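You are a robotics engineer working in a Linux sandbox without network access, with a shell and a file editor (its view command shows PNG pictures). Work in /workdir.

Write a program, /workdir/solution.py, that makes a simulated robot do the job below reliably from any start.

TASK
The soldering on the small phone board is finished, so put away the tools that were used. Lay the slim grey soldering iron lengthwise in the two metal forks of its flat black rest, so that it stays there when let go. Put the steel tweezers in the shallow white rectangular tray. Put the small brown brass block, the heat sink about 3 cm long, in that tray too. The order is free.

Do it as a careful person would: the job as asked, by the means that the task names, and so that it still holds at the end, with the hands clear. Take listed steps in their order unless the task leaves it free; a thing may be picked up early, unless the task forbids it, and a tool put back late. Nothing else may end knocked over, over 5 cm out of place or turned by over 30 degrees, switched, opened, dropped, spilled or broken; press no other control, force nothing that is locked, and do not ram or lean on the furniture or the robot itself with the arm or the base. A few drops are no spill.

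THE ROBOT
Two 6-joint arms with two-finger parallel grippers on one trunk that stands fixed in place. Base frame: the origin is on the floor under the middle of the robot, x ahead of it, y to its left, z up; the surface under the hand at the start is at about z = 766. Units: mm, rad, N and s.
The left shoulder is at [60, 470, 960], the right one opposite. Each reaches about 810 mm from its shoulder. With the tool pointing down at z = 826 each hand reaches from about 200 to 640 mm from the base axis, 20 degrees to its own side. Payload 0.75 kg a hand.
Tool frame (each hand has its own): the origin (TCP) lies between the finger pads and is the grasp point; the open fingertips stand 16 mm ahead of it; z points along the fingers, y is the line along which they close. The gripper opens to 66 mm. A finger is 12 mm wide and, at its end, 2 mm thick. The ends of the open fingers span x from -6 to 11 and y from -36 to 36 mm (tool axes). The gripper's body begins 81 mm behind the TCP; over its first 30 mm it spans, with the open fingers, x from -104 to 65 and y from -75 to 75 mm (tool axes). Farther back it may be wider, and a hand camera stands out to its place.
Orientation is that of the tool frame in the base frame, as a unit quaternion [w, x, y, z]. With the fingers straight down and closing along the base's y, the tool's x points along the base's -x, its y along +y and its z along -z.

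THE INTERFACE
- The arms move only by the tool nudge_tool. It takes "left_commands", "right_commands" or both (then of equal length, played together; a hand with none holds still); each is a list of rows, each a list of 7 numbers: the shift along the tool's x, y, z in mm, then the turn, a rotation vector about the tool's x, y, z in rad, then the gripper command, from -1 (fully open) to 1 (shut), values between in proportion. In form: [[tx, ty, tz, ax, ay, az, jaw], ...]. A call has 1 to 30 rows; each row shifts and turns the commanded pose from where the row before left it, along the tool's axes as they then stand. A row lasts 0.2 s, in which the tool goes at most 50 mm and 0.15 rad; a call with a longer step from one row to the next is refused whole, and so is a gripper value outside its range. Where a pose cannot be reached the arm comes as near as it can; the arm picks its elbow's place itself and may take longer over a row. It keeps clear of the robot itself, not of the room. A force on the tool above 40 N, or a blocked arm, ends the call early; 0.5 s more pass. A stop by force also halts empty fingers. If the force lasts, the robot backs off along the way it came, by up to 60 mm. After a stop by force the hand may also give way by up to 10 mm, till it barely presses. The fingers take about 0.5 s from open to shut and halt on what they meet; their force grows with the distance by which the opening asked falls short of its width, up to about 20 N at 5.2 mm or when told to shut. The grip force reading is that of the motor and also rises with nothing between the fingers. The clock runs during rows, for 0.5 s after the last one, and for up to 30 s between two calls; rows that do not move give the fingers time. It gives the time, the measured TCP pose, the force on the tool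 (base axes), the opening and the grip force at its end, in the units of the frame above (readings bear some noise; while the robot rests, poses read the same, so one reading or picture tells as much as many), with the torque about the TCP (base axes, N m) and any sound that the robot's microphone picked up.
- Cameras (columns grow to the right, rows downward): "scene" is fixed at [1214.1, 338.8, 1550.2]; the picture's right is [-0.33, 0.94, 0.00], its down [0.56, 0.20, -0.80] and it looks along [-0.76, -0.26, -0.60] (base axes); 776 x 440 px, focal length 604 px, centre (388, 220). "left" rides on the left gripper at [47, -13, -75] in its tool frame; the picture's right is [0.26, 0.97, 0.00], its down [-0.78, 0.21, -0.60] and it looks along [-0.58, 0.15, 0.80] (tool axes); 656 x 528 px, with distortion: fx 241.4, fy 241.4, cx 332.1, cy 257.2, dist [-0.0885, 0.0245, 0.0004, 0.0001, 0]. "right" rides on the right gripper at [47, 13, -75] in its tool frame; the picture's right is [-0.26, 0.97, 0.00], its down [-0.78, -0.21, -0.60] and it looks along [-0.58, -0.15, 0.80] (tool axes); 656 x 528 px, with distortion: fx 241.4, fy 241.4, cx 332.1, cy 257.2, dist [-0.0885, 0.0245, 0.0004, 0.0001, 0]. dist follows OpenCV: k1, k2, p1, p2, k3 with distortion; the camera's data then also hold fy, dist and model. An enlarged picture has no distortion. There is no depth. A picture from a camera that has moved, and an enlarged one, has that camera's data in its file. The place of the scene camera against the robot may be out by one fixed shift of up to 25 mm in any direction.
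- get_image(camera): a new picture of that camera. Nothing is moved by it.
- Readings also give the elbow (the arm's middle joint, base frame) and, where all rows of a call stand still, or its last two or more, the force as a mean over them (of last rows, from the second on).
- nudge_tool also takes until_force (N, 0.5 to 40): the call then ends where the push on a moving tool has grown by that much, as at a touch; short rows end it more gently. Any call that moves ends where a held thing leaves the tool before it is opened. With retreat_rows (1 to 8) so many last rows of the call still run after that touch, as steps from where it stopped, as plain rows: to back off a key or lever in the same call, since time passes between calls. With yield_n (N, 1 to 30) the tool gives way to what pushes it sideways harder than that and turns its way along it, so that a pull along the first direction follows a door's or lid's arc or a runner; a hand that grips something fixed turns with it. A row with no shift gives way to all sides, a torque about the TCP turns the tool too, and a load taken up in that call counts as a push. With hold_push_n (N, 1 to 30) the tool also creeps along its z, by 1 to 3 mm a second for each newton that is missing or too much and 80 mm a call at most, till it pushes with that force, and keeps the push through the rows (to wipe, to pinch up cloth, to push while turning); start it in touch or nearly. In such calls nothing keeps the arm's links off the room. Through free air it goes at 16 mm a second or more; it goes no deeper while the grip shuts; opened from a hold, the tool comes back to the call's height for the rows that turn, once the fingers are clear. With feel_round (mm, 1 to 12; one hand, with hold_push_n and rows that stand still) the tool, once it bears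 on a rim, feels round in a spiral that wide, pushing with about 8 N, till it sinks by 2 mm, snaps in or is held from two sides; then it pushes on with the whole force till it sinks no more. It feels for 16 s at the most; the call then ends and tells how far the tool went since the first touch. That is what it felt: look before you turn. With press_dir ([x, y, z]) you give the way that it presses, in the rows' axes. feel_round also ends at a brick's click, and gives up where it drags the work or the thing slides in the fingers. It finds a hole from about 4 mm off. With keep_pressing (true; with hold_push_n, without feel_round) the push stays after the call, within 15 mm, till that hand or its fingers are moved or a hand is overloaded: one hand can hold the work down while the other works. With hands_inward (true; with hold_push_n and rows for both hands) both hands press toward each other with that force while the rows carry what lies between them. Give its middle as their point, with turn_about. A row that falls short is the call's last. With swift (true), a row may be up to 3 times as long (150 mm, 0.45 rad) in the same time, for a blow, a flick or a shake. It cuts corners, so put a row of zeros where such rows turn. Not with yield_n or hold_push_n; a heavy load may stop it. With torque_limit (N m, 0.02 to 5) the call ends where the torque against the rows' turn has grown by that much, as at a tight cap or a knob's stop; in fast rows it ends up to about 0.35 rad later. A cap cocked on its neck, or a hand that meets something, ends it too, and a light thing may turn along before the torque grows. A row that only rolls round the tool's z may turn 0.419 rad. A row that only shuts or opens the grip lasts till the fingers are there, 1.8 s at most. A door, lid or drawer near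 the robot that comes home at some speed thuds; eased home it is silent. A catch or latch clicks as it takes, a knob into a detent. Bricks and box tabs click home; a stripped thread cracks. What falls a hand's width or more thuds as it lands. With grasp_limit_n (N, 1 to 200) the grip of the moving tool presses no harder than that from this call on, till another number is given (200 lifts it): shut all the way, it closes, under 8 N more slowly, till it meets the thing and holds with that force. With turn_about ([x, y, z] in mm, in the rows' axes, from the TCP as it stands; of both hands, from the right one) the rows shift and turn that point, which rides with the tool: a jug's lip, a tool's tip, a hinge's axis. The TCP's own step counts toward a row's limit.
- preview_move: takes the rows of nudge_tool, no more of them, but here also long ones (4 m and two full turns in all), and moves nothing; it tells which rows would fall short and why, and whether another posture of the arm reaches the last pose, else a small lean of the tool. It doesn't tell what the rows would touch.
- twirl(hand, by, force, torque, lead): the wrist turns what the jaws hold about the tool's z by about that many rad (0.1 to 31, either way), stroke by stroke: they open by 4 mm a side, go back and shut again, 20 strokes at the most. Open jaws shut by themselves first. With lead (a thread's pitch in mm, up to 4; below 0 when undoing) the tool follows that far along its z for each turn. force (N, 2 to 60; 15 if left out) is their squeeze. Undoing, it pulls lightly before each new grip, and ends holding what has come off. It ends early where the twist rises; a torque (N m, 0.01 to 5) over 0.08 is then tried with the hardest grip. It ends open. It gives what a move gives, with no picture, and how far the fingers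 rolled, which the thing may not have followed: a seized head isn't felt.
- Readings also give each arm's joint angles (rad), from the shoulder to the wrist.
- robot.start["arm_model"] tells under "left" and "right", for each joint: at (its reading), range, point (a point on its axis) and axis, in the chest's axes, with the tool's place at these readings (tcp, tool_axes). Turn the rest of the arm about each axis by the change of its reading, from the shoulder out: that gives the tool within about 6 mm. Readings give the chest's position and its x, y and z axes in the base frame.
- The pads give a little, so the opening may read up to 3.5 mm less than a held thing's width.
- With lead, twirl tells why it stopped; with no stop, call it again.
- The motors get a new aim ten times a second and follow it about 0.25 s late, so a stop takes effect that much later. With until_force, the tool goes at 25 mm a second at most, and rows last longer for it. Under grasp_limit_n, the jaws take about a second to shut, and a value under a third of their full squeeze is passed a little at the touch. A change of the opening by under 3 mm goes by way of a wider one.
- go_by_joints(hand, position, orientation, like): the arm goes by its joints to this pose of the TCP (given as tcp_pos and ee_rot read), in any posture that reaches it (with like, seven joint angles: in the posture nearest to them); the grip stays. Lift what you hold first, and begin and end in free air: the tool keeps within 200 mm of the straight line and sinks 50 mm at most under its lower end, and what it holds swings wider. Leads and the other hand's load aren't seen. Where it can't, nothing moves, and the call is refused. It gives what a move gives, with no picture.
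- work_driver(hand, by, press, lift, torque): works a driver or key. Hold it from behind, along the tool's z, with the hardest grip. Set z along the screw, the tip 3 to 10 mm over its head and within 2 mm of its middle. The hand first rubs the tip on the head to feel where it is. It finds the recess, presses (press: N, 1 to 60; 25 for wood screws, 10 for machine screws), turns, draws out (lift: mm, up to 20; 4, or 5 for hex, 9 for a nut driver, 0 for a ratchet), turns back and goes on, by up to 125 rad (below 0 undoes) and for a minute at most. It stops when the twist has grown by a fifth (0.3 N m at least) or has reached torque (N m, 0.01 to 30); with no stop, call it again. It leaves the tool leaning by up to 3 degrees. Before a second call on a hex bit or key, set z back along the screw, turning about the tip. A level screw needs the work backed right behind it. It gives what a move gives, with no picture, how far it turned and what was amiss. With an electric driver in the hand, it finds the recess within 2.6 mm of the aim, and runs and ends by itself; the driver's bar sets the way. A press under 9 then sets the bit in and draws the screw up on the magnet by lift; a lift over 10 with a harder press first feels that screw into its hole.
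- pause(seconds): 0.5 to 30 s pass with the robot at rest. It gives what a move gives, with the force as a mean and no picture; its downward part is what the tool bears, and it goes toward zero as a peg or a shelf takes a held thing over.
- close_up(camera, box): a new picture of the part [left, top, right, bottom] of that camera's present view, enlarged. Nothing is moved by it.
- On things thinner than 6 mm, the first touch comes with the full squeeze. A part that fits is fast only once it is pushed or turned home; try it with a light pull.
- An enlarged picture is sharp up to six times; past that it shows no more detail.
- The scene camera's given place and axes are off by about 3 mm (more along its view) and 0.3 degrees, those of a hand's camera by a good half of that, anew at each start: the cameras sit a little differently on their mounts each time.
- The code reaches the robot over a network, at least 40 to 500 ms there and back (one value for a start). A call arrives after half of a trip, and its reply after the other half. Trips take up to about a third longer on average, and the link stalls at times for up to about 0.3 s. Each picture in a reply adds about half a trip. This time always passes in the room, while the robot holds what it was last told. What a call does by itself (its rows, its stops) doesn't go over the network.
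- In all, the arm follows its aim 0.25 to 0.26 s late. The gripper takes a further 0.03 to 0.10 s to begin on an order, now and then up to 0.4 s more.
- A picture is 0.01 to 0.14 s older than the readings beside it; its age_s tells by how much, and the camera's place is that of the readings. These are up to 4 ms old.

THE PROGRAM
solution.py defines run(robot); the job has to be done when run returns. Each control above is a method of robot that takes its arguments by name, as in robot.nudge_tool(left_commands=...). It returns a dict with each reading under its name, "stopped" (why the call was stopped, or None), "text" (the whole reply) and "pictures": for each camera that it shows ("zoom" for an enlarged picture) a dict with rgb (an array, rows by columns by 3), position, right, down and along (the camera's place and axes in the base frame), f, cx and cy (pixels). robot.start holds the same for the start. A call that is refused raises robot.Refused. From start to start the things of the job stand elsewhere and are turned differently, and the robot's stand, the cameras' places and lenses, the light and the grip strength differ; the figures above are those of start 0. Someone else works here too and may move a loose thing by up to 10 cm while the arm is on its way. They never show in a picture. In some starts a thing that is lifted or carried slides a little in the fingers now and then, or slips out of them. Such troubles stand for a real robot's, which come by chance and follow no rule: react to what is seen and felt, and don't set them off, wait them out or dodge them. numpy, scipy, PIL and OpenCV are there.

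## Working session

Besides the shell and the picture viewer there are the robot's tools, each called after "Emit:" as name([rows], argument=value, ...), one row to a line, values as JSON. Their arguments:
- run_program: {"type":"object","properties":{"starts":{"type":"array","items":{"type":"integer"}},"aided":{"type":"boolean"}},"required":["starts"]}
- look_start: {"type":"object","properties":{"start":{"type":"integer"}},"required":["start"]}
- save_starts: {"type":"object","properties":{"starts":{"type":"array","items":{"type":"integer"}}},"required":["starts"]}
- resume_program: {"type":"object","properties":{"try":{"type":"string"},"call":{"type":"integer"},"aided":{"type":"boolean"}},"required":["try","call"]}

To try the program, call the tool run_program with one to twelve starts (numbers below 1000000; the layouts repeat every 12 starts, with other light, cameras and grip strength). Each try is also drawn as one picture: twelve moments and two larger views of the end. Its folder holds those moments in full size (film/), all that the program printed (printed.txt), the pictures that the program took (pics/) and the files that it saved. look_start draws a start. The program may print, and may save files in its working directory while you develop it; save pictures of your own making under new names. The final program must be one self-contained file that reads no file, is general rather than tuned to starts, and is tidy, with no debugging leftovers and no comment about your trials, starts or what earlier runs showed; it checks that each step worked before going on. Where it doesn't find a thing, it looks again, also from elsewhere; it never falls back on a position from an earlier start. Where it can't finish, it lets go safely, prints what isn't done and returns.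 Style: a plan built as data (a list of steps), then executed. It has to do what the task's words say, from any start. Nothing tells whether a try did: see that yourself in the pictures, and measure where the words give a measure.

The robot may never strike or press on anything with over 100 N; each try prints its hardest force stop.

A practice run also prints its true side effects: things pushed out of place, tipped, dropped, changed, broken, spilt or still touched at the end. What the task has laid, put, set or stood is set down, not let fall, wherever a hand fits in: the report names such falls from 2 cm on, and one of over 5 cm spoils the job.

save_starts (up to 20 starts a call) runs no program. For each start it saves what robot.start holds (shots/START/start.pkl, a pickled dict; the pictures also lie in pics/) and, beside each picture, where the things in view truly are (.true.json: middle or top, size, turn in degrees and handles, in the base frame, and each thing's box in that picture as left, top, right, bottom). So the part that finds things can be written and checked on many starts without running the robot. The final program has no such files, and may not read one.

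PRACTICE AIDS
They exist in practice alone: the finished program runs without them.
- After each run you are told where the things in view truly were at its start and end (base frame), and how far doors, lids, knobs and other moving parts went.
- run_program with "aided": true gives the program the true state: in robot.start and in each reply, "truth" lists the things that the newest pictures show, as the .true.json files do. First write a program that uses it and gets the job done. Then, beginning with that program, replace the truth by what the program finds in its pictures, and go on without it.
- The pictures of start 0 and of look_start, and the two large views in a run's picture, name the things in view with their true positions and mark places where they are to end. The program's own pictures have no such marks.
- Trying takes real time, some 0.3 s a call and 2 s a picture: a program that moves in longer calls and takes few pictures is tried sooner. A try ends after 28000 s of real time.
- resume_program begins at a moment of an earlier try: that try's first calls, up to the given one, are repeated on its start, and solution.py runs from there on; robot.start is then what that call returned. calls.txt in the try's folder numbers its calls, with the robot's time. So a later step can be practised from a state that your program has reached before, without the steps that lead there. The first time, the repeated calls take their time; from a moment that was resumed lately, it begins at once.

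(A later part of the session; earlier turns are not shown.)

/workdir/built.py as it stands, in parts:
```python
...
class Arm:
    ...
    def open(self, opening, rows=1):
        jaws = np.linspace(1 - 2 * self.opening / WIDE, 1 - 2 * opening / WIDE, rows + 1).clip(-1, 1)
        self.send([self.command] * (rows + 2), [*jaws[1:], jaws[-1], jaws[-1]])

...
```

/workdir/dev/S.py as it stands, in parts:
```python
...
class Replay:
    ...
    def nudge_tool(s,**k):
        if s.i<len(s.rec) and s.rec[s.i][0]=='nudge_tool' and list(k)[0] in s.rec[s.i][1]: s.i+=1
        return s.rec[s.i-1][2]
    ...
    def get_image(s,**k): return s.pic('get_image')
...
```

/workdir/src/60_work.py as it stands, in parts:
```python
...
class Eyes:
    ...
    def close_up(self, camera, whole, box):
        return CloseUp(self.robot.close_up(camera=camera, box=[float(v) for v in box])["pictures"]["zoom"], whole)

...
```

```bash
cd /workdir && for s in 99 107 102; do echo == $s; awk '/STEP choose_grasp heat/{f=1} f' runs/019_start$s/log.txt | grep -v "survey \|stroke right\|rough\|confirm iron\|confirm sold\|confirm tw\|confirm tray\|STEP find\|locate\|STEP look" | awk -v s=$s '!(/stroke/ && s!=99)' | cut -c1-190 | head -$((s==99?66:26)); done
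```

```text
== 99
104 272s STEP choose_grasp heat sink
104 272s grasp left ((0 0 0) [1. 0. 0.] 24.5 2. 0.) 24.739 [591.5   61.26 790.01] yaw -9 z [ 0.57 -0.09 -0.82] span 586 q [-0.74  1.33  0.52  0.44  0.83 -0.8 ]
104 272s STEP approach heat sink
105 280s   stroke left 5 [ 0 -1 -1  0  1  0] [ -1.1   3.  -10.9   1.5   8.3  -3.5] miss [ 0.91 -1.02  1.54]
106 285s   stroke left 20 [-1  1 -1  1  1 -1] [ -0.9  -6.8  12.3   2.5 -10.8   1.5] miss [-0.36 -0.65  0.85]
108 290s     TRUTH brass heat sink (605. 27. 774. 87.)
108 290s   stroke left 6 [-1  1  1  1 -1 -1] [ 2.5 -4.   4.5 -7.2 -5.   5.9] miss [0.38 0.19 0.95]
110 290s confirm heat sink 0.27 [ 3.88 -9.99  0.36 -0.14 -0.16  6.2 ] [599.55  50.62 774.39]
110 290s SETBACK no heat sink in the place last seen
111 294s   stroke left 5 [ 0 -1 -1 -1  1  1] [  0.1 -19.5  11.4  -0.4  -4.9  -0.5] miss [ 0.25 -0.53  9.21]
112 296s   stroke left 3 [ 0 -1  1  0 -1  0] [-0.  -1.6  1.9 -2.1  2.4  3.9] miss [-0.65  0.27  0.01]
113 301s   stroke left 20 [-1 -1  1 -1  1 -1] [  2.2  36.1 -12.6  -3.6  11.7   3.6] miss [ 2.54 -3.02 -7.6 ]
114 303s   stroke left 3 [ 1  1 -1 -1  1  1] [ -0.4  16.5 -15.   -1.   -0.1   0.9] miss [ 2.84 -3.82 -0.7 ]
120 312s   stroke left 14 [ 1  1 -1  0  1  1] [-0.4  2.6 -9.1 -1.2  3.4  1. ] miss [ 0.88 -1.48  1.46]
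123 317s   stroke left 9 [ 1  1 -1  1 -1  1] [-0.6 -6.6  4.8  3.9  4.9 -7.8] miss [-1.13  1.56  2.06]
126 322s   stroke left 15 [-1 -1  1 -1  1 -1] [ -1.   11.6 -12.2  -2.7   6.1  -3.7] miss [ 0.94 -2.42  0.  ]
133 336s detect heat sink 0.669 [591.11  30.17 773.95]@99.4,[ 1.09 -0.61]
133 336s STEP choose_grasp heat sink
133 336s grasp left ((0 0 0) [0. 1. 0.] 17.5 2. 0.) 32.813 [589.02  35.01 789.67] yaw -67 z [ 0.26 -0.59 -0.77] span 587 q [-0.57  1.36  0.5  -0.56  0.76  0.91]
133 336s STEP approach heat sink
134 366s   stroke left 24 [ 1  1 -1 -1  1  1] [ -1.8  -5.7  11.6   0.7 -15.5   2.9] miss [ 0.56 -0.62  0.61]
136 371s   stroke left 6 [-1  1  1 -1 -1  1] [ 0.9 -1.5  9.8  3.6 -5.9 -1.2] miss [ 0.03  1.71 -2.65]
137 373s   stroke left 3 [ 1 -1  1  1 -1  0] [ 0.8 -1.7 -7.9 -0.1  3.8 -3.4] miss [ 1.33 -0.49  4.05]
138 374s   stroke left 3 [ 1 -1 -1  0  1 -1] [ -0.1  -3.2 -10.6  14.7   8.4 -15.3] miss [1.53 0.41 4.65]
139 376s   stroke left 3 [ 0 -1 -1  1  1 -1] [ 0.3 -3.3 -2.1  7.6  1.6  0.2] miss [1.03 0.61 2.45]
141 376s confirm heat sink 0.66 [ 0.04  0.4   0.47 -0.02  0.11 -0.57] [591.16  30.57 774.42]
142 381s   stroke left 6 [ 1  1 -1 -1 -1  1] [ 0.9  3.4  3.7  7.4 -4.7  1. ] miss [ 0.46  1.91 -4.02]
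143 383s   stroke left 3 [ 1  1  1  1 -1  0] [ 0.4 -3.8 -0.2 -6.6 -0.   5. ] miss [ 0.36 -0.89  3.18]
144 385s   stroke left 3 [ 0 -1  0 -1  0  1] [ 0.7 -5.1 -5.  -0.9  2.4 -2.7] miss [ 1.46 -0.69  5.38]
145 387s   stroke left 4 [ 1 -1 -1  0  1  0] [ 0.5 -4.2  7.3 -1.8 -7.6  5. ] miss [0.66 0.41 0.78]
147 387s confirm heat sink 0.62 [ 0.21 -0.12 -0.21 -0.06  0.02  1.27] [591.36  30.45 774.21]
148 392s   stroke left 6 [-1  1  1 -1 -1  0] [ 1.   3.  -0.5  1.3  4.9  3.3] miss [-0.68  1.04 -2.37]
149 394s   stroke left 3 [1 1 0 0 1 1] [ 1.6 -0.5 -2.4 -2.6 -0.   2.9] miss [1.12 0.24 1.43]
150 396s   stroke left 3 [ 1  0 -1 -1  0  0] [-0.7  0.9 -6.4  5.   3.7  1.2] miss [ 0.42 -0.46  1.23]
152 396s confirm heat sink 0.66 [ 0.03 -0.04  0.07 -0.11  0.06 -1.13] [591.39  30.41 774.28]
153 401s   stroke left 7 [ 1  1 -1 -1  1  1] [-0.3  4.8 -3.4 -2.5 -0.6  4.9] miss [-0.14 -0.44 -1.78]
154 403s     TRUTH iron rest (446. -100. 804. 152.)
154 403s   stroke left 3 [ 0  1 -1 -1  0  1] [-0.3 -4.6  1.4  2.9  6.2 -4.1] miss [-0.74  0.06  1.92]
155 405s   stroke left 4 [ 0 -1  1  1  1 -1] [ -1.2   3.7 -12.8   6.5   7.9  -4.1] miss [ 0.36 -1.04  1.42]
156 407s   stroke left 4 [-1  1 -1  1  1 -1] [ -0.9   1.5  11.8  -8.4 -14.    9.3] miss [-0.74 -0.14 -3.98]
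157 409s   stroke left 5 [-1  1  1 -1 -1  1] [-0.6 -3.   0.  -1.5  4.7 -0.2] miss [-0.74 -0.64  1.82]
158 411s   stroke left 4 [-1 -1  0  0  1  0] [-0.2 -2.6  4.3  0.1  2.1 -0.2] miss [-0.94  0.26 -0.08]
158 411s STEP take heat sink
158 411s at grasp [ 0.94 -0.27  0.08 -0.   -0.    0.  ]
159 415s     TRUTH soldering iron (433. -92. 807. -115.)
159 415s     TRUTH brass heat sink (620. -4. 774. 84.)
159 415s closed 0.
160 418s SETBACK the fingers missed it
161 421s   stroke left 8 [ 0 -1 -1  1  1 -1] [ -0.3 -12.5  -7.6  -0.2   3.    7.8] miss [ 1.64 -1.57 11.49]
162 423s   stroke left 3 [ 0 -1 -1  0  1  1] [-0.2 -6.9  0.5  0.   3.8 -5.5] miss [-0.26 -0.27  4.29]
163 429s   stroke left 24 [-1 -1  1 -1  1 -1] [  1.5  40.9  -8.4 -10.4   9.9   0.8] miss [  1.34  -4.07 -10.35]
164 431s   stroke left 3 [ 1  1 -1 -1  1  0] [-0.1 16.2 -8.8 -0.7  0.4  9. ] miss [ 2.04 -2.67 -2.45]
170 439s   stroke left 14 [ 1  1 -1 -1  1  1] [ 1.  -3.2 -0.7 -0.2 -3.6  6. ] miss [ 0.99 -0.35  1.73]
173 444s   stroke left 9 [ 1  1 -1  1 -1  1] [-3.  -6.9  3.7 -0.4 -1.1  4.6] miss [-1.43 -1.12  2.71]
176 449s   stroke left 15 [-1 -1  1 -1  1 -1] [  0.6  10.7 -10.   -5.    8.2   1.7] miss [ 0.34 -1.67 -0.35]
183 463s confirm heat sink 0.22 [-2.32 20.86  0.48 -0.7  -0.16 -1.13] [589.08  51.27 774.76]
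183 463s detect heat sink 0.624 [606.23  -1.25 773.99]@95.9,[ 0.65 -0.96]
183 463s STEP choose_grasp heat sink
183 463s SETBACK no hand can bring it to the tray
188 497s   stroke left 13 [ 1  1 -1 -1  1  1] [ 2.5  6.8 -3.6  1.  -1.2 -0.8] miss [ 1.73  0.19 -2.15]
191 502s   stroke left 9 [ 1  1 -1  1 -1  1] [ 0.1  1.9 -6.3  3.6  2.9 -3.1] miss [1.11 0.04 1.05]
194 507s   stroke left 15 [-1 -1  1 -1  1 -1] [  3.   12.7 -13.1  -4.8   3.4   8.1] miss [ 2.11 -2.52 -0.08]
201 521s confirm heat sink 0.64 [-0.06 -0.04  0.01 -0.17 -0.14 -0.58] [606.17  -1.29 774.  ]
201 521s STEP choose_grasp heat sink
201 521s SETBACK no hand can bring it to the tray
206 551s   stroke left 13 [ 1  1 -1 -1  1  1] [-2.4 -1.5 -2.5  2.1  1.7 -3.9] miss [-0.26 -0.73  1.46]
== 107
106 239s STEP choose_grasp heat sink
106 239s grasp left ((0 0 0) [0. 1. 0.] 17.5 2. 0.) 8.173 [583.89 160.22 789.88] yaw -21 z [ 0.4  -0.15 -0.91] span 530 q [-0.55  1.05  1.01  0.2   0.66 -0.21]
106 239s STEP approach heat sink
114 259s confirm heat sink 0.67 [ 0.05  0.03 -0.12  0.11  0.02  0.99] [585.83 159.54 773.67]
118 264s confirm heat sink 0.67 [ 0.12  0.12 -0.11  0.08  0.06 -0.65] [585.95 159.66 773.56]
122 270s confirm heat sink 0.67 [-0.04  0.04  0.01  0.13  0.01 -0.3 ] [585.91 159.7  773.57]
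125 276s STEP take heat sink
125 276s at grasp [-0.58 -0.05  0.64  0.    0.   -0.  ]
126 280s     TRUTH brass heat sink (623. 170. 774. 146.)
126 280s closed 0.
127 282s SETBACK the fingers missed it
151 317s confirm heat sink 0.7 [23.35 -8.22 -0.09  0.58  0.32 -1.26] [609.25 151.48 773.48]
151 317s detect heat sink 0.7 [609.28 151.53 773.45]@158.1,[ 0.3  -4.46]
151 317s STEP choose_grasp heat sink
151 317s grasp left ((0 0 0) [0. 1. 0.] 17.5 2. 0.) 11.653 [607.4  152.28 789.55] yaw -22 z [ 0.39 -0.16 -0.91] span 555 q [-0.53  1.15  0.83  0.17  0.74 -0.15]
151 317s STEP approach heat sink
157 353s confirm heat sink 0.67 [-0.03 -0.09 -0.   -0.01 -0.03  1.  ] [609.24 151.44 773.45]
163 361s confirm heat sink 0.64 [ 0.17  0.11  0.09  0.    0.03 -0.27] [609.41 151.54 773.54]
169 370s confirm heat sink 0.65 [ 0.05 -0.11  0.14  0.04  0.07 -0.36] [609.46 151.43 773.68]
171 375s STEP take heat sink
171 375s at grasp [ 0.75 -0.03  0.13  0.   -0.    0.  ]
172 378s     TRUTH brass heat sink (633. 167. 774. 147.)
172 378s closed 14.7
173 381s     TRUTH brass heat sink (630. 168. 775. 146.)
174 384s     TRUTH brass heat sink (633. 169. 785. 147.)
176 384s inspect heat sink 0.62 (-4 2 2 -4 23 -7 22 -5 -5 -5 -2) [-10.16   0.05   3.75   0.03   0.31  -1.49] [619.04 149.84 785.17] opening 14.7
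== 102
124 262s STEP choose_grasp heat sink
124 262s grasp left ((0 0 0) [1. 0. 0.] 24.5 2. 0.) 30.776 [656.25 149.92 789.73] yaw -42 z [ 0.43 -0.38 -0.82] span 590 q [-0.48  1.35  0.46 -0.18  0.74  0.35]
124 262s STEP approach heat sink
130 280s confirm heat sink 0.61 [ 0.23 -0.22  0.34 -0.01 -0.06  0.45] [659.62 146.88 774.09]
131 283s     TRUTH brass heat sink (635. 136. 774. -160.)
134 285s confirm heat sink 0.24 [-23.44 -11.29   0.4   -0.4   -0.43 -13.77] [636.18 135.59 774.49]
134 285s SETBACK no heat sink in the place last seen
158 322s detect heat sink 0.614 [621.51 155.17 773.56]@-149.6,[-2.24  2.6 ]
158 322s STEP choose_grasp heat sink
158 322s grasp left ((0 0 0) [1. 0. 0.] 24.5 2. 0.) 19.542 [619.93 157.87 789.67] yaw -60 z [ 0.25 -0.43 -0.87] span 581 q [-0.45  1.28  0.58 -0.34  0.88  0.74]
158 322s STEP approach heat sink
165 363s confirm heat sink 0.64 [ 0.08 -0.11  0.33  0.1   0.07 -1.15] [621.59 155.06 773.89]
171 372s confirm heat sink 0.64 [-0.   -0.01  0.03 -0.    0.12  0.63] [621.58 155.04 773.92]
176 378s confirm heat sink 0.62 [-0.03 -0.2   0.24 -0.04  0.11  0.69] [621.56 154.84 774.16]
179 384s STEP take heat sink
179 384s at grasp [ 0.67 -0.53  0.64 -0.   -0.   -0.  ]
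180 387s     TRUTH brass heat sink (640. 130. 775. -158.)
180 387s closed 22.8
181 390s     TRUTH brass heat sink (638. 130. 785. -158.)
182 391s     TRUTH brass heat sink (638. 131. 787. -158.)
184 391s     TRUTH brass heat sink (639. 131. 788. -158.)
184 391s inspect heat sink 0.61 (7 8 17 10 33 2 23 0 32 17 13) [-7.05  0.84  2.28 -0.04  9.9  -4.25] [624.27 150.71 787.3 ] opening 22.8
184 391s STEP carry heat sink
184 391s berth 13.265 [36.67  5.86  6.74] -153.742 [479.62 272.1  787.07] yaw 23 z [ 0.55  0.23 -0.8 ] span 420 q [-0.7   0.81  1.61  1.06  0.68 -1.93]
185 396s     TRUTH brass heat sink (638. 132. 804. -158.)
186 403s     TRUTH brass heat sink (544. 222. 812. -99.)
```

```bash
cd /workdir && cat > dev/t54.py <<'E'
import glob,re,sys,numpy as np
np.set_printoptions(precision=1,suppress=True,linewidth=200)
for f in sorted(glob.glob('runs/0*/log.txt')):
    if int(f[5:8])<int(sys.argv[1]): continue
    step=None;T=None;g=None;yaw=0
    L=open(f).read().splitlines()
    for i,l in enumerate(L):
        if 'STEP' in l: step=l.split('STEP ')[1].strip()
        m=re.search(r'TRUTH brass heat sink \((.*)\)',l)
        if m: T=np.array(m[1].split(),float)
        m=re.search(r'detect heat sink .*@(.*?),',l)
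        if m: yaw=float(m[1])
        m=re.search(r'grasp (\w+) \(.*\] ([\d.]+) 2.* ([\d.]+) \[.*yaw (\S+) z \[(.*?)\] span (\d+)',l)
        if m and 'heat' in step: z=np.array(m[5].split(),float); g=f"w {m[2]} cost {m[3]:6} rel yaw {(float(m[4])-yaw+180)%360-180:5.0f} lean {np.degrees(np.arccos(-z[2].clip(-1,1))):3.0f} span {m[6]}"
        if 'at grasp' in l and 'heat' in step: T0=T; e=np.array(re.search(r'\[(.*?)\]',l)[1].split(),float)[:3]
        if ' closed' in l and 'heat' in step:
            ins=[x for x in L[i:i+14] if 'inspect' in x]
            print(f[5:-8].ljust(13),g,'err',e,'moved',T-T0,l.split()[-1], np.array(re.search(r'\) \[(.*?)\]',ins[0])[1].split(),float) if ins and re.search(r'\) \[(.*?)\]',ins[0]) else '')
E
python3 dev/t54.py 9
```

```text
009_start3    w 24.5 cost 20.44  rel yaw   -97 lean  30 span 588 err [ 0.3  0.  -0.4] moved [ 0.  0.  1. -3.] 23.5 [ 0.2  0.1 -0.6 -0.  -0.4  0.3]
009_start31   w 17.5 cost 6.716  rel yaw  -180 lean  14 span 555 err [ 0.   1.4 -0.2] moved [-1.  0.  1.  3.] 16.6 [ 0.5 -0.  -1.1 -0.  -0.5 -4.8]
009_start32   w 17.5 cost 9.818  rel yaw     0 lean  20 span 541 err [-0.7  0.4 -1.4] moved [ 2.  2.  0. -3.] 16.4 [-0.1 -0.  -0.5  0.  -0.1  1.4]
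009_start33   w 24.5 cost 8.771  rel yaw    90 lean  20 span 554 err [-0.2  0.   0.5] moved [-1.  1.  0.  2.] 23.6 [ 0.3  0.3 -1.4 -0.  -3.4 -1.4]
009_start34   w 24.5 cost 11.037 rel yaw    90 lean  24 span 558 err [ 0.1  0.  -0.5] moved [0. 0. 0. 0.] 23.8 [ 1.1  0.5 -0.5 -0.  -0.9 -0.3]
009_start36   w 17.5 cost 13.817 rel yaw    -0 lean  30 span 568 err [ 0.9 -0.3  0.3] moved [0. 1. 0. 0.] 15.9 [-0.7  0.3 -0.3  0.1  1.3 -0.4]
012_start42   w 24.5 cost 29.907 rel yaw   104 lean  35 span 590 err [ 1.4  0.6 -0.3] moved [ 0.  2.  1. 14.] 23.7 [ -0.5   0.3  -0.5   1.    8.4 -15.3]
012_start43   w 17.5 cost 7.893  rel yaw  -180 lean  14 span 555 err [-1.2  0.4 -0.2] moved [-1.  0.  0.  1.] 16.4 [-0.  -0.  -0.2 -0.   0.  -1.3]
012_start49   w 17.5 cost 13.012 rel yaw     0 lean  30 span 556 err [-1.   0.7 -0.6] moved [-1. -1.  0.  0.] 16.5 [-1.3  0.  -0.3  0.1 -3.6  0.8]
012_start52   w 17.5 cost 17.947 rel yaw   180 lean  30 span 584 err [ 1.2 -0.5 -1.1] moved [0. 0. 0. 1.] 16.6 [-0.3  0.1 -0.1 -0.   0.4 -0.7]
012_start59   w 17.5 cost 6.707  rel yaw  -180 lean  14 span 523 err [-0.9  0.2 -1. ] moved [0. 1. 0. 1.] 15.9 [-0.1  0.  -0.4  0.   0.4 -0.9]
012_start68   w 17.5 cost 9.472  rel yaw    -0 lean  24 span 530 err [-1.3  0.1 -0.9] moved [-1.  0.  0.  0.] 16.2 [-0.6  0.4 -0.6  0.1 -1.4 -1. ]
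012_start73   w 17.5 cost 16.219 rel yaw     0 lean  24 span 568 err [ 1.1 -0.1 -0. ] moved [1. 1. 0. 0.] 15.8 [-0.2  0.1 -0.8  0.  -0.2  0.1]
013_start38   w 24.5 cost 15.465 rel yaw   -90 lean  30 span 563 err [1.6 1.9 2.2] moved [ 1.  0.  0. -1.] 23.8 [-2.1 -0.3 -2.1  0.  -2.   0.2]
013_start43   w 17.5 cost 8.04   rel yaw   179 lean  14 span 556 err [1.1 0.1 0.5] moved [0. 0. 0. 0.] 16.4 [ 0.6  0.  -1.1 -0.   0.4  1.2]
013_start76   w 17.5 cost 10.227 rel yaw  -180 lean  24 span 555 err [ 0.1  0.  -0.5] moved [0. 0. 0. 0.] 16.4 [ 0.1  0.6 -0.8  0.   2.7 -2. ]
013_start77   w 17.5 cost 4.818  rel yaw    -0 lean  11 span 535 err [-0.4  0.9 -1.4] moved [ 0.  1.  0. -1.] 16.2 [ 0.4 -0.  -0.2  0.   0.5  0.8]
013_start78   w 24.5 cost 12.781 rel yaw    90 lean  24 span 570 err [-1.3  0.9 -1.8] moved [ 0. -1.  1.  1.] 23.7 [-0.1  0.5 -0.1  0.1 -3.5  0.1]
013_start79   w 17.5 cost 7.807  rel yaw     0 lean  14 span 558 err [ 0.  -0.  -0.1] moved [ 1.  0.  1. -1.] 15.8 [-0.1  0.1 -0.2  0.   0.3  0.1]
013_start80   w 17.5 cost 6.566  rel yaw     0 lean  14 span 527 err [ 0.1  1.  -1.3] moved [ 1.  1.  0. -1.] 16.2 [ 0.1  0.1 -0.1  0.   0.1 -0.5]
013_start81   w 24.5 cost 14.253 rel yaw    90 lean  24 span 578 err [-0.3 -0.4  0.1] moved [0. 1. 2. 1.] 23.9 [-3.  -0.1  5.4 -0.  -2.3 -1.7]
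014_start82   w 24.5 cost 10.149 rel yaw    90 lean  24 span 557 err [-0.   0.1  0.3] moved [5. 0. 2. 3.] 23.2 [-3.4  0.2 -0.2  0.3 13.4 -4.1]
014_start83   w 17.5 cost 8.123  rel yaw  -180 lean  24 span 532 err [-0.7 -0.1 -1.5] moved [-1.  1.  0.  2.] 16.3 [ 1.1  0.  -0.4  0.   0.1 -0. ]
014_start84   w 17.5 cost 15.18  rel yaw     0 lean  30 span 567 err [-0.1 -0.4  0.5] moved [ 0. -1.  1.  0.] 16. [-0.   0.1 -0.1  0.  -0.3 -0.6]
014_start84   w 24.5 cost 4.322  rel yaw    90 lean   0 span 536 err [ 0.3 -0.8  2.8] moved [0. 0. 0. 0.] 23. [-0.8  0.3 -0.5  0.1  4.6  0.1]
014_start85   w 17.5 cost 15.21  rel yaw     0 lean  30 span 556 err [ 0.1 -0.4  2.1] moved [ 1.  0.  0. -1.] 15.8 [-0.2 -0.  -0.6  0.  -0.4 -0.2]
014_start85   w 24.5 cost 9.556  rel yaw    90 lean   0 span 575 err [ 0.6 -0.2  2.5] moved [1. 0. 0. 0.] 23.9 [-0.2  0.  -2.2  0.   1.8 -1.2]
016_start86   w 24.5 cost 12.684 rel yaw   -91 lean  30 span 563 err [ 1.1  0.2 -0.4] moved [1. 1. 0. 0.] 23.5 [-0.5  0.1 -0.8 -0.1 -4.4 -1.4]
016_start86   w 17.5 cost 9.644  rel yaw  -180 lean  11 span 579 err [-1.1  1.2  0.5] moved [-1.  1.  0. -2.] 16.2 [-0.2  0.4 -1.8  0.3 -5.   3.4]
016_start87   w 24.5 cost 26.787 rel yaw  -104 lean  35 span 586 err [-0.8  0.6 -1.7] moved [ 2. -1.  0. -9.] 23.8 [-0.  -0.1  2.1  0.5 -0.2  5.4]
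016_start88   w 17.5 cost 9.699  rel yaw  -180 lean  24 span 556 err [-0.  -0.1 -1. ] moved [0. 1. 0. 3.] 16.4 [ 0.2 -0.1 -0.4 -0.   0.2 -0.9]
016_start89   w 17.5 cost 4.882  rel yaw    -0 lean  11 span 535 err [-0.7  0.7 -1. ] moved [0. 1. 0. 0.] 16.1 [-0.3 -0.  -0.3 -0.  -0.1  0.2]
016_start89   w 24.5 cost 7.795  rel yaw    90 lean   0 span 542 err [-0.4  0.4 -0.3] moved [0. 0. 0. 1.] 23.7 [ 0.2  0.   0.  -0.   1.1 -1.5]
016_start90   w 24.5 cost 29.161 rel yaw    97 lean  35 span 594 err [-0.3 -0.4 -0. ] moved [-2.  1.  1.  9.] 23.7 [-1.4 -0.   3.5 -0.1 -2.1 -6.8]
016_start90   w 24.5 cost 26.667 rel yaw   105 lean  35 span 592 err [ 0.4  0.7 -1. ] moved [1. 1. 0. 3.] 23.4 [-1.6  0.2  1.6 -0.2 -1.4 -2.7]
017_start90   w 24.5 cost 30.007 rel yaw    96 lean  35 span 594 err [-0.5 -0.5 -0.3] moved [-2.  1.  0.  8.] 23.7 [-1.  -0.   4.1 -0.  -2.4 -5.7]
017_start90   w 24.5 cost 27.914 rel yaw    98 lean  35 span 591 err [ 0.6 -0.8  3.9] moved [ 9. -6.  3.  6.] 22.5 [-7.6  0.8  4.5 -0.   0.9 -3.4]
017_start91   w 17.5 cost 7.877  rel yaw   179 lean  14 span 555 err [ 0.1 -0.1 -0.4] moved [0. 0. 0. 0.] 16.1 [ 0.1  0.  -0.5 -0.   0.3  0.1]
017_start91   w 24.5 cost 5.273  rel yaw    90 lean  11 span 520 err [ 0.   0.7 -2.4] moved [0. 2. 0. 4.] 23.6 [ 0.7  0.4 -0.9 -0.1 -5.5 -1.8]
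017_start92   w 17.5 cost 6.792  rel yaw    -0 lean  20 span 545 err [-0.3  0.2 -1.4] moved [ 0.  1.  0. -1.] 16.2 [-0.4 -0.  -0.5  0.   0.   1.4]
017_start92   w 24.5 cost 10.074 rel yaw   -83 lean  11 span 563 err [ 1.  -0.3  0.6] moved [ 1. -1.  0.  1.] 24.6 [-1.6 -0.1  5.3  0.   0.  -1.2]
017_start93   w 24.5 cost 13.603 rel yaw    91 lean  30 span 565 err [ 0.3  0.8 -0.7] moved [1. 2. 0. 2.] 23.7 [-0.2  0.1 -0.  -0.  -0.1 -1.7]
017_start93   w 24.5 cost 13.247 rel yaw    93 lean  24 span 568 err [-0.3 -1.1 -1.6] moved [1. 0. 0. 1.] 23.7 [ 0.   0.   0.2  0.   0.4 -0.7]
018_start93   w 24.5 cost 13.855 rel yaw    90 lean  30 span 564 err [ 0.3 -0.3  0.5] moved [7. 0. 1. 4.] 22.9 [-7.   0.4  2.  -0.1 10.1 -2. ]
018_start93   w 24.5 cost 14.145 rel yaw    90 lean  24 span 572 err [ 0.2  0.6 -1.2] moved [0. 1. 0. 1.] 23.8 [-0.2  0.  -0.3  0.   0.3 -0.9]
018_start94   w 24.5 cost 10.567 rel yaw    90 lean  24 span 560 err [-0.3 -0.2  0.2] moved [0. 1. 0. 0.] 23.7 [ 0.6  0.  -0.8 -0.   0.9 -0.1]
018_start94   w 24.5 cost 8.18   rel yaw    90 lean  20 span 549 err [-0.1 -0.  -0.6] moved [0. 1. 0. 1.] 23.7 [-0.6  0.   0.2  0.   0.4 -1.3]
018_start95   w 17.5 cost 6.791  rel yaw  -180 lean  14 span 529 err [-0.3  0.2 -1.3] moved [1. 1. 0. 4.] 16.2 [-0.2  0.3 -0.7 -0.4  0.5 -5.5]
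018_start96   w 17.5 cost 14.352 rel yaw     0 lean  30 span 567 err [-0.5  0.4 -0.4] moved [ 0.  0.  0. -1.] 16.4 [-0.2 -0.  -0.5  0.   0.7  1. ]
018_start97   w 17.5 cost 14.841 rel yaw    -0 lean  24 span 570 err [-0.4 -0.3 -0.8] moved [-1.  0.  0.  0.] 16.1 [-0.6  0.   0.1  0.   0.1  0. ]
018_start97   w 17.5 cost 4.743  rel yaw     0 lean  11 span 529 err [ 1.   0.4 -0.4] moved [1. 1. 0. 1.] 15.9 [-1.2  0.  -0.4 -0.  -0.1  0.8]
018_start98   w 24.5 cost 14.933 rel yaw   -90 lean  30 span 562 err [-0.8 -0.1 -0.9] moved [ 0. -1.  0.  1.] 23.7 [-0.2 -0.  -0.5  0.  -0.3 -0. ]
018_start98   w 17.5 cost 3.571  rel yaw   180 lean   0 span 526 err [ 0.1 -0.8  0.5] moved [0. 0. 0. 1.] 16.3 [ 0.2  0.  -0.2  0.  -0.7 -0.1]
019_start100  w 17.5 cost 10.267 rel yaw  -180 lean  24 span 555 err [ 0.3  0.  -0.4] moved [0. 0. 0. 0.] 16.5 [ 0.1 -0.  -0.5  0.  -0.8  0.1]
019_start101  w 17.5 cost 4.558  rel yaw     0 lean  11 span 537 err [ 0.6 -0.5 -0.4] moved [0. 0. 0. 0.] 15.9 [-0.6  0.  -0.4  0.  -0.1  0.3]
019_start102  w 24.5 cost 19.542 rel yaw    90 lean  30 span 581 err [ 0.7 -0.5  0.6] moved [ 5. -6.  1.  2.] 22.8 [-7.   0.8  2.3 -0.   9.9 -4.2]
019_start104  w 17.5 cost 8.526  rel yaw    -0 lean  20 span 549 err [ 0.2  0.1 -0.8] moved [ 0.  1.  0. -2.] 16.1 [-0.2 -0.  -0.6 -0.   0.3  1.4]
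019_start107  w 17.5 cost 8.173  rel yaw   180 lean  24 span 530 err [-0.6 -0.1  0.6] moved [23. -8.  0. -1.] 0. 
019_start107  w 17.5 cost 11.653 rel yaw   180 lean  24 span 555 err [ 0.8 -0.   0.1] moved [10. -3.  0.  1.] 14.7 [-10.2   0.1   3.8   0.    0.3  -1.5]
019_start99   w 17.5 cost 32.813 rel yaw  -166 lean  40 span 587 err [ 0.9 -0.3  0.1] moved [ 15. -31.   0.  -3.] 0. 
```

```bash
cd /workdir && sed -n '122,128p' runs/019_start107/calls.txt | cut -c1-260; cat > solution.py <<'E'
import numpy as np
def show(r,tag):
    t=[(x.get('centre'),x.get('yaw')) for x in r.get('truth') or [] if 'heat' in x['name']]
    print(tag,r['left_tcp_pos'],r['left_opening'],r['left_grasp_force'],t)
def run(robot):
    show(robot.start,'start')
    robot.get_image(camera='left')
    for w in (24,20,16.5,13,9,0):
        r=robot.nudge_tool(left_commands=[[0]*6+[1-w/33]]*3); show(r,w)
        robot.close_up(camera='left',box=[232,150,432,310])
E
```

```text
122 270.1 s close_up
123 272.6 s nudge_tool
124 274.5 s nudge_tool
125 276.5 s nudge_tool
126 279.6 s nudge_tool
127 281.9 s nudge_tool
128 284.6 s nudge_tool
```

Emit:
resume_program(try="019_start107", call=125, aided=true)

```text
start 107: the program ran to its end; ended at 287 s after 13 calls; force stops 0; side effects: screw was pushed out of place; picture: runs/020_start107/film.png
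truly, at the start (base frame, mm): soldering iron middle [412.0, 15.0, 776.0], turned -27.0 degrees; iron rest top [496.0, -4.0, 803.0], turned 150.0 degrees; steel tweezers middle [461.0, 198.0, 775.0], turned 173.0 degrees; parts tray top [510.0, 270.0, 770.0], turned -92.0 degrees; brass heat sink middle [600.0, 178.0, 774.0], turned 147.0 degrees; hot air wand middle [432.0, 431.0, 902.0], turned -96.0 degrees; red test plug middle [431.0, 382.0, 811.0], turned -99.0 degrees; black test plug middle [421.0, 392.0, 805.0], turned -99.0 degrees; meter range dial middle [474.0, 393.0, 802.0], turned to -0.0 degrees (shut -120.0, open 120.0); meter max button middle [508.0, 362.0, 802.0], slid to -0.0 (shut 0.0, open 2.0); meter hold button middle [516.0, 413.0, 798.0], slid to -0.0 (shut 0.0, open 2.0); iron temperature knob middle [401.0, 512.0, 849.0], turned to 0.0 degrees (shut -120.0, open 120.0); multimeter middle [507.0, 386.0, 781.0], turned -99.0 degrees; glue cap middle [384.0, -209.0, 767.0], turned -93.0 degrees; parts tray middle [510.0, 270.0, 774.0], turned -90.0 degrees; round opening pick middle [495.0, -100.0, 770.0], turned -90.0 degrees
truly, at the end (base frame, mm): soldering iron middle [481.0, 9.0, 807.0], turned -118.0 degrees; iron rest top [496.0, -2.0, 803.0], turned 150.0 degrees; steel tweezers middle [516.0, 268.0, 775.0], turned 149.0 degrees; parts tray top [510.0, 270.0, 770.0], turned -92.0 degrees; brass heat sink middle [627.0, 170.0, 774.0], turned 146.0 degrees; wire offcut middle [598.0, 223.0, 771.0], turned -90.0 degrees; keypad phone board middle [583.0, 96.0, 771.0], turned -30.0 degrees; speaker driver middle [639.0, 267.0, 778.0], turned -90.0 degrees; desoldering braid reel middle [667.0, 88.0, 775.0], turned -90.0 degrees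; tiny screw middle [701.0, 142.0, 767.0], turned -142.0 degrees; soldering mat middle [564.0, 72.0, 768.0], turned -83.0 degrees; parts tray middle [510.0, 270.0, 774.0], turned -90.0 degrees; tweezer leaf middle [509.0, 273.0, 775.0], turned to -0.0 degrees (shut 0.0, open 10.0); phone main board middle [472.0, 132.0, 771.0], turned -83.0 degrees; red rubbing stone middle [593.0, 31.0, 776.0], turned -82.0 degrees; sim holder middle [450.0, 124.0, 772.0], turned -83.0 degrees
truly, parts that move: meter range dial turns from -120 (shut) to 120 (open) degrees: -0 at the start, -0 to -0 on the way, -0 at the end; meter max button slides from 0 (shut) to 2 (open) mm: -0 at the start, -0 to -0 on the way, -0 at the end; meter hold button slides from 0 (shut) to 2 (open) mm: -0 at the start, -0 to -0 on the way, -0 at the end; iron temperature knob turns from -120 (shut) to 120 (open) degrees: 0 at the start, 0 to 0 on the way, 0 at the end; tweezer leaf turns from 0 (shut) to 10 (open) degrees: -0 at the start, -0 to 10.5 on the way, -0 at the end; uv torch button slides from 0 (shut) to 2 (open) mm: -0 at the start, -0 to -0 on the way, -0 at the end
start [595.6, 172.0, 788.8] 30.3 0.0 [([600.0, 178.0, 774.0], 147.0)]
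24 [595.8, 172.0, 788.9] 24.3 0.0 [([600.0, 178.0, 774.0], 147.0)]
20 [596.1, 171.9, 789.0] 20.4 0.0 [([600.0, 178.0, 774.0], 147.0)]
16.5 [596.3, 171.5, 789.0] 16.8 1.4 [([605.0, 177.0, 774.0], 148.0)]
13 [596.1, 172.2, 789.2] 12.6 0.0 [([627.0, 170.0, 774.0], 146.0)]
9 [596.1, 172.1, 789.4] 9.3 0.1 [([627.0, 170.0, 774.0], 146.0)]
0 [596.4, 171.7, 789.6] 0.0 19.5 [([627.0, 170.0, 774.0], 146.0)]
```

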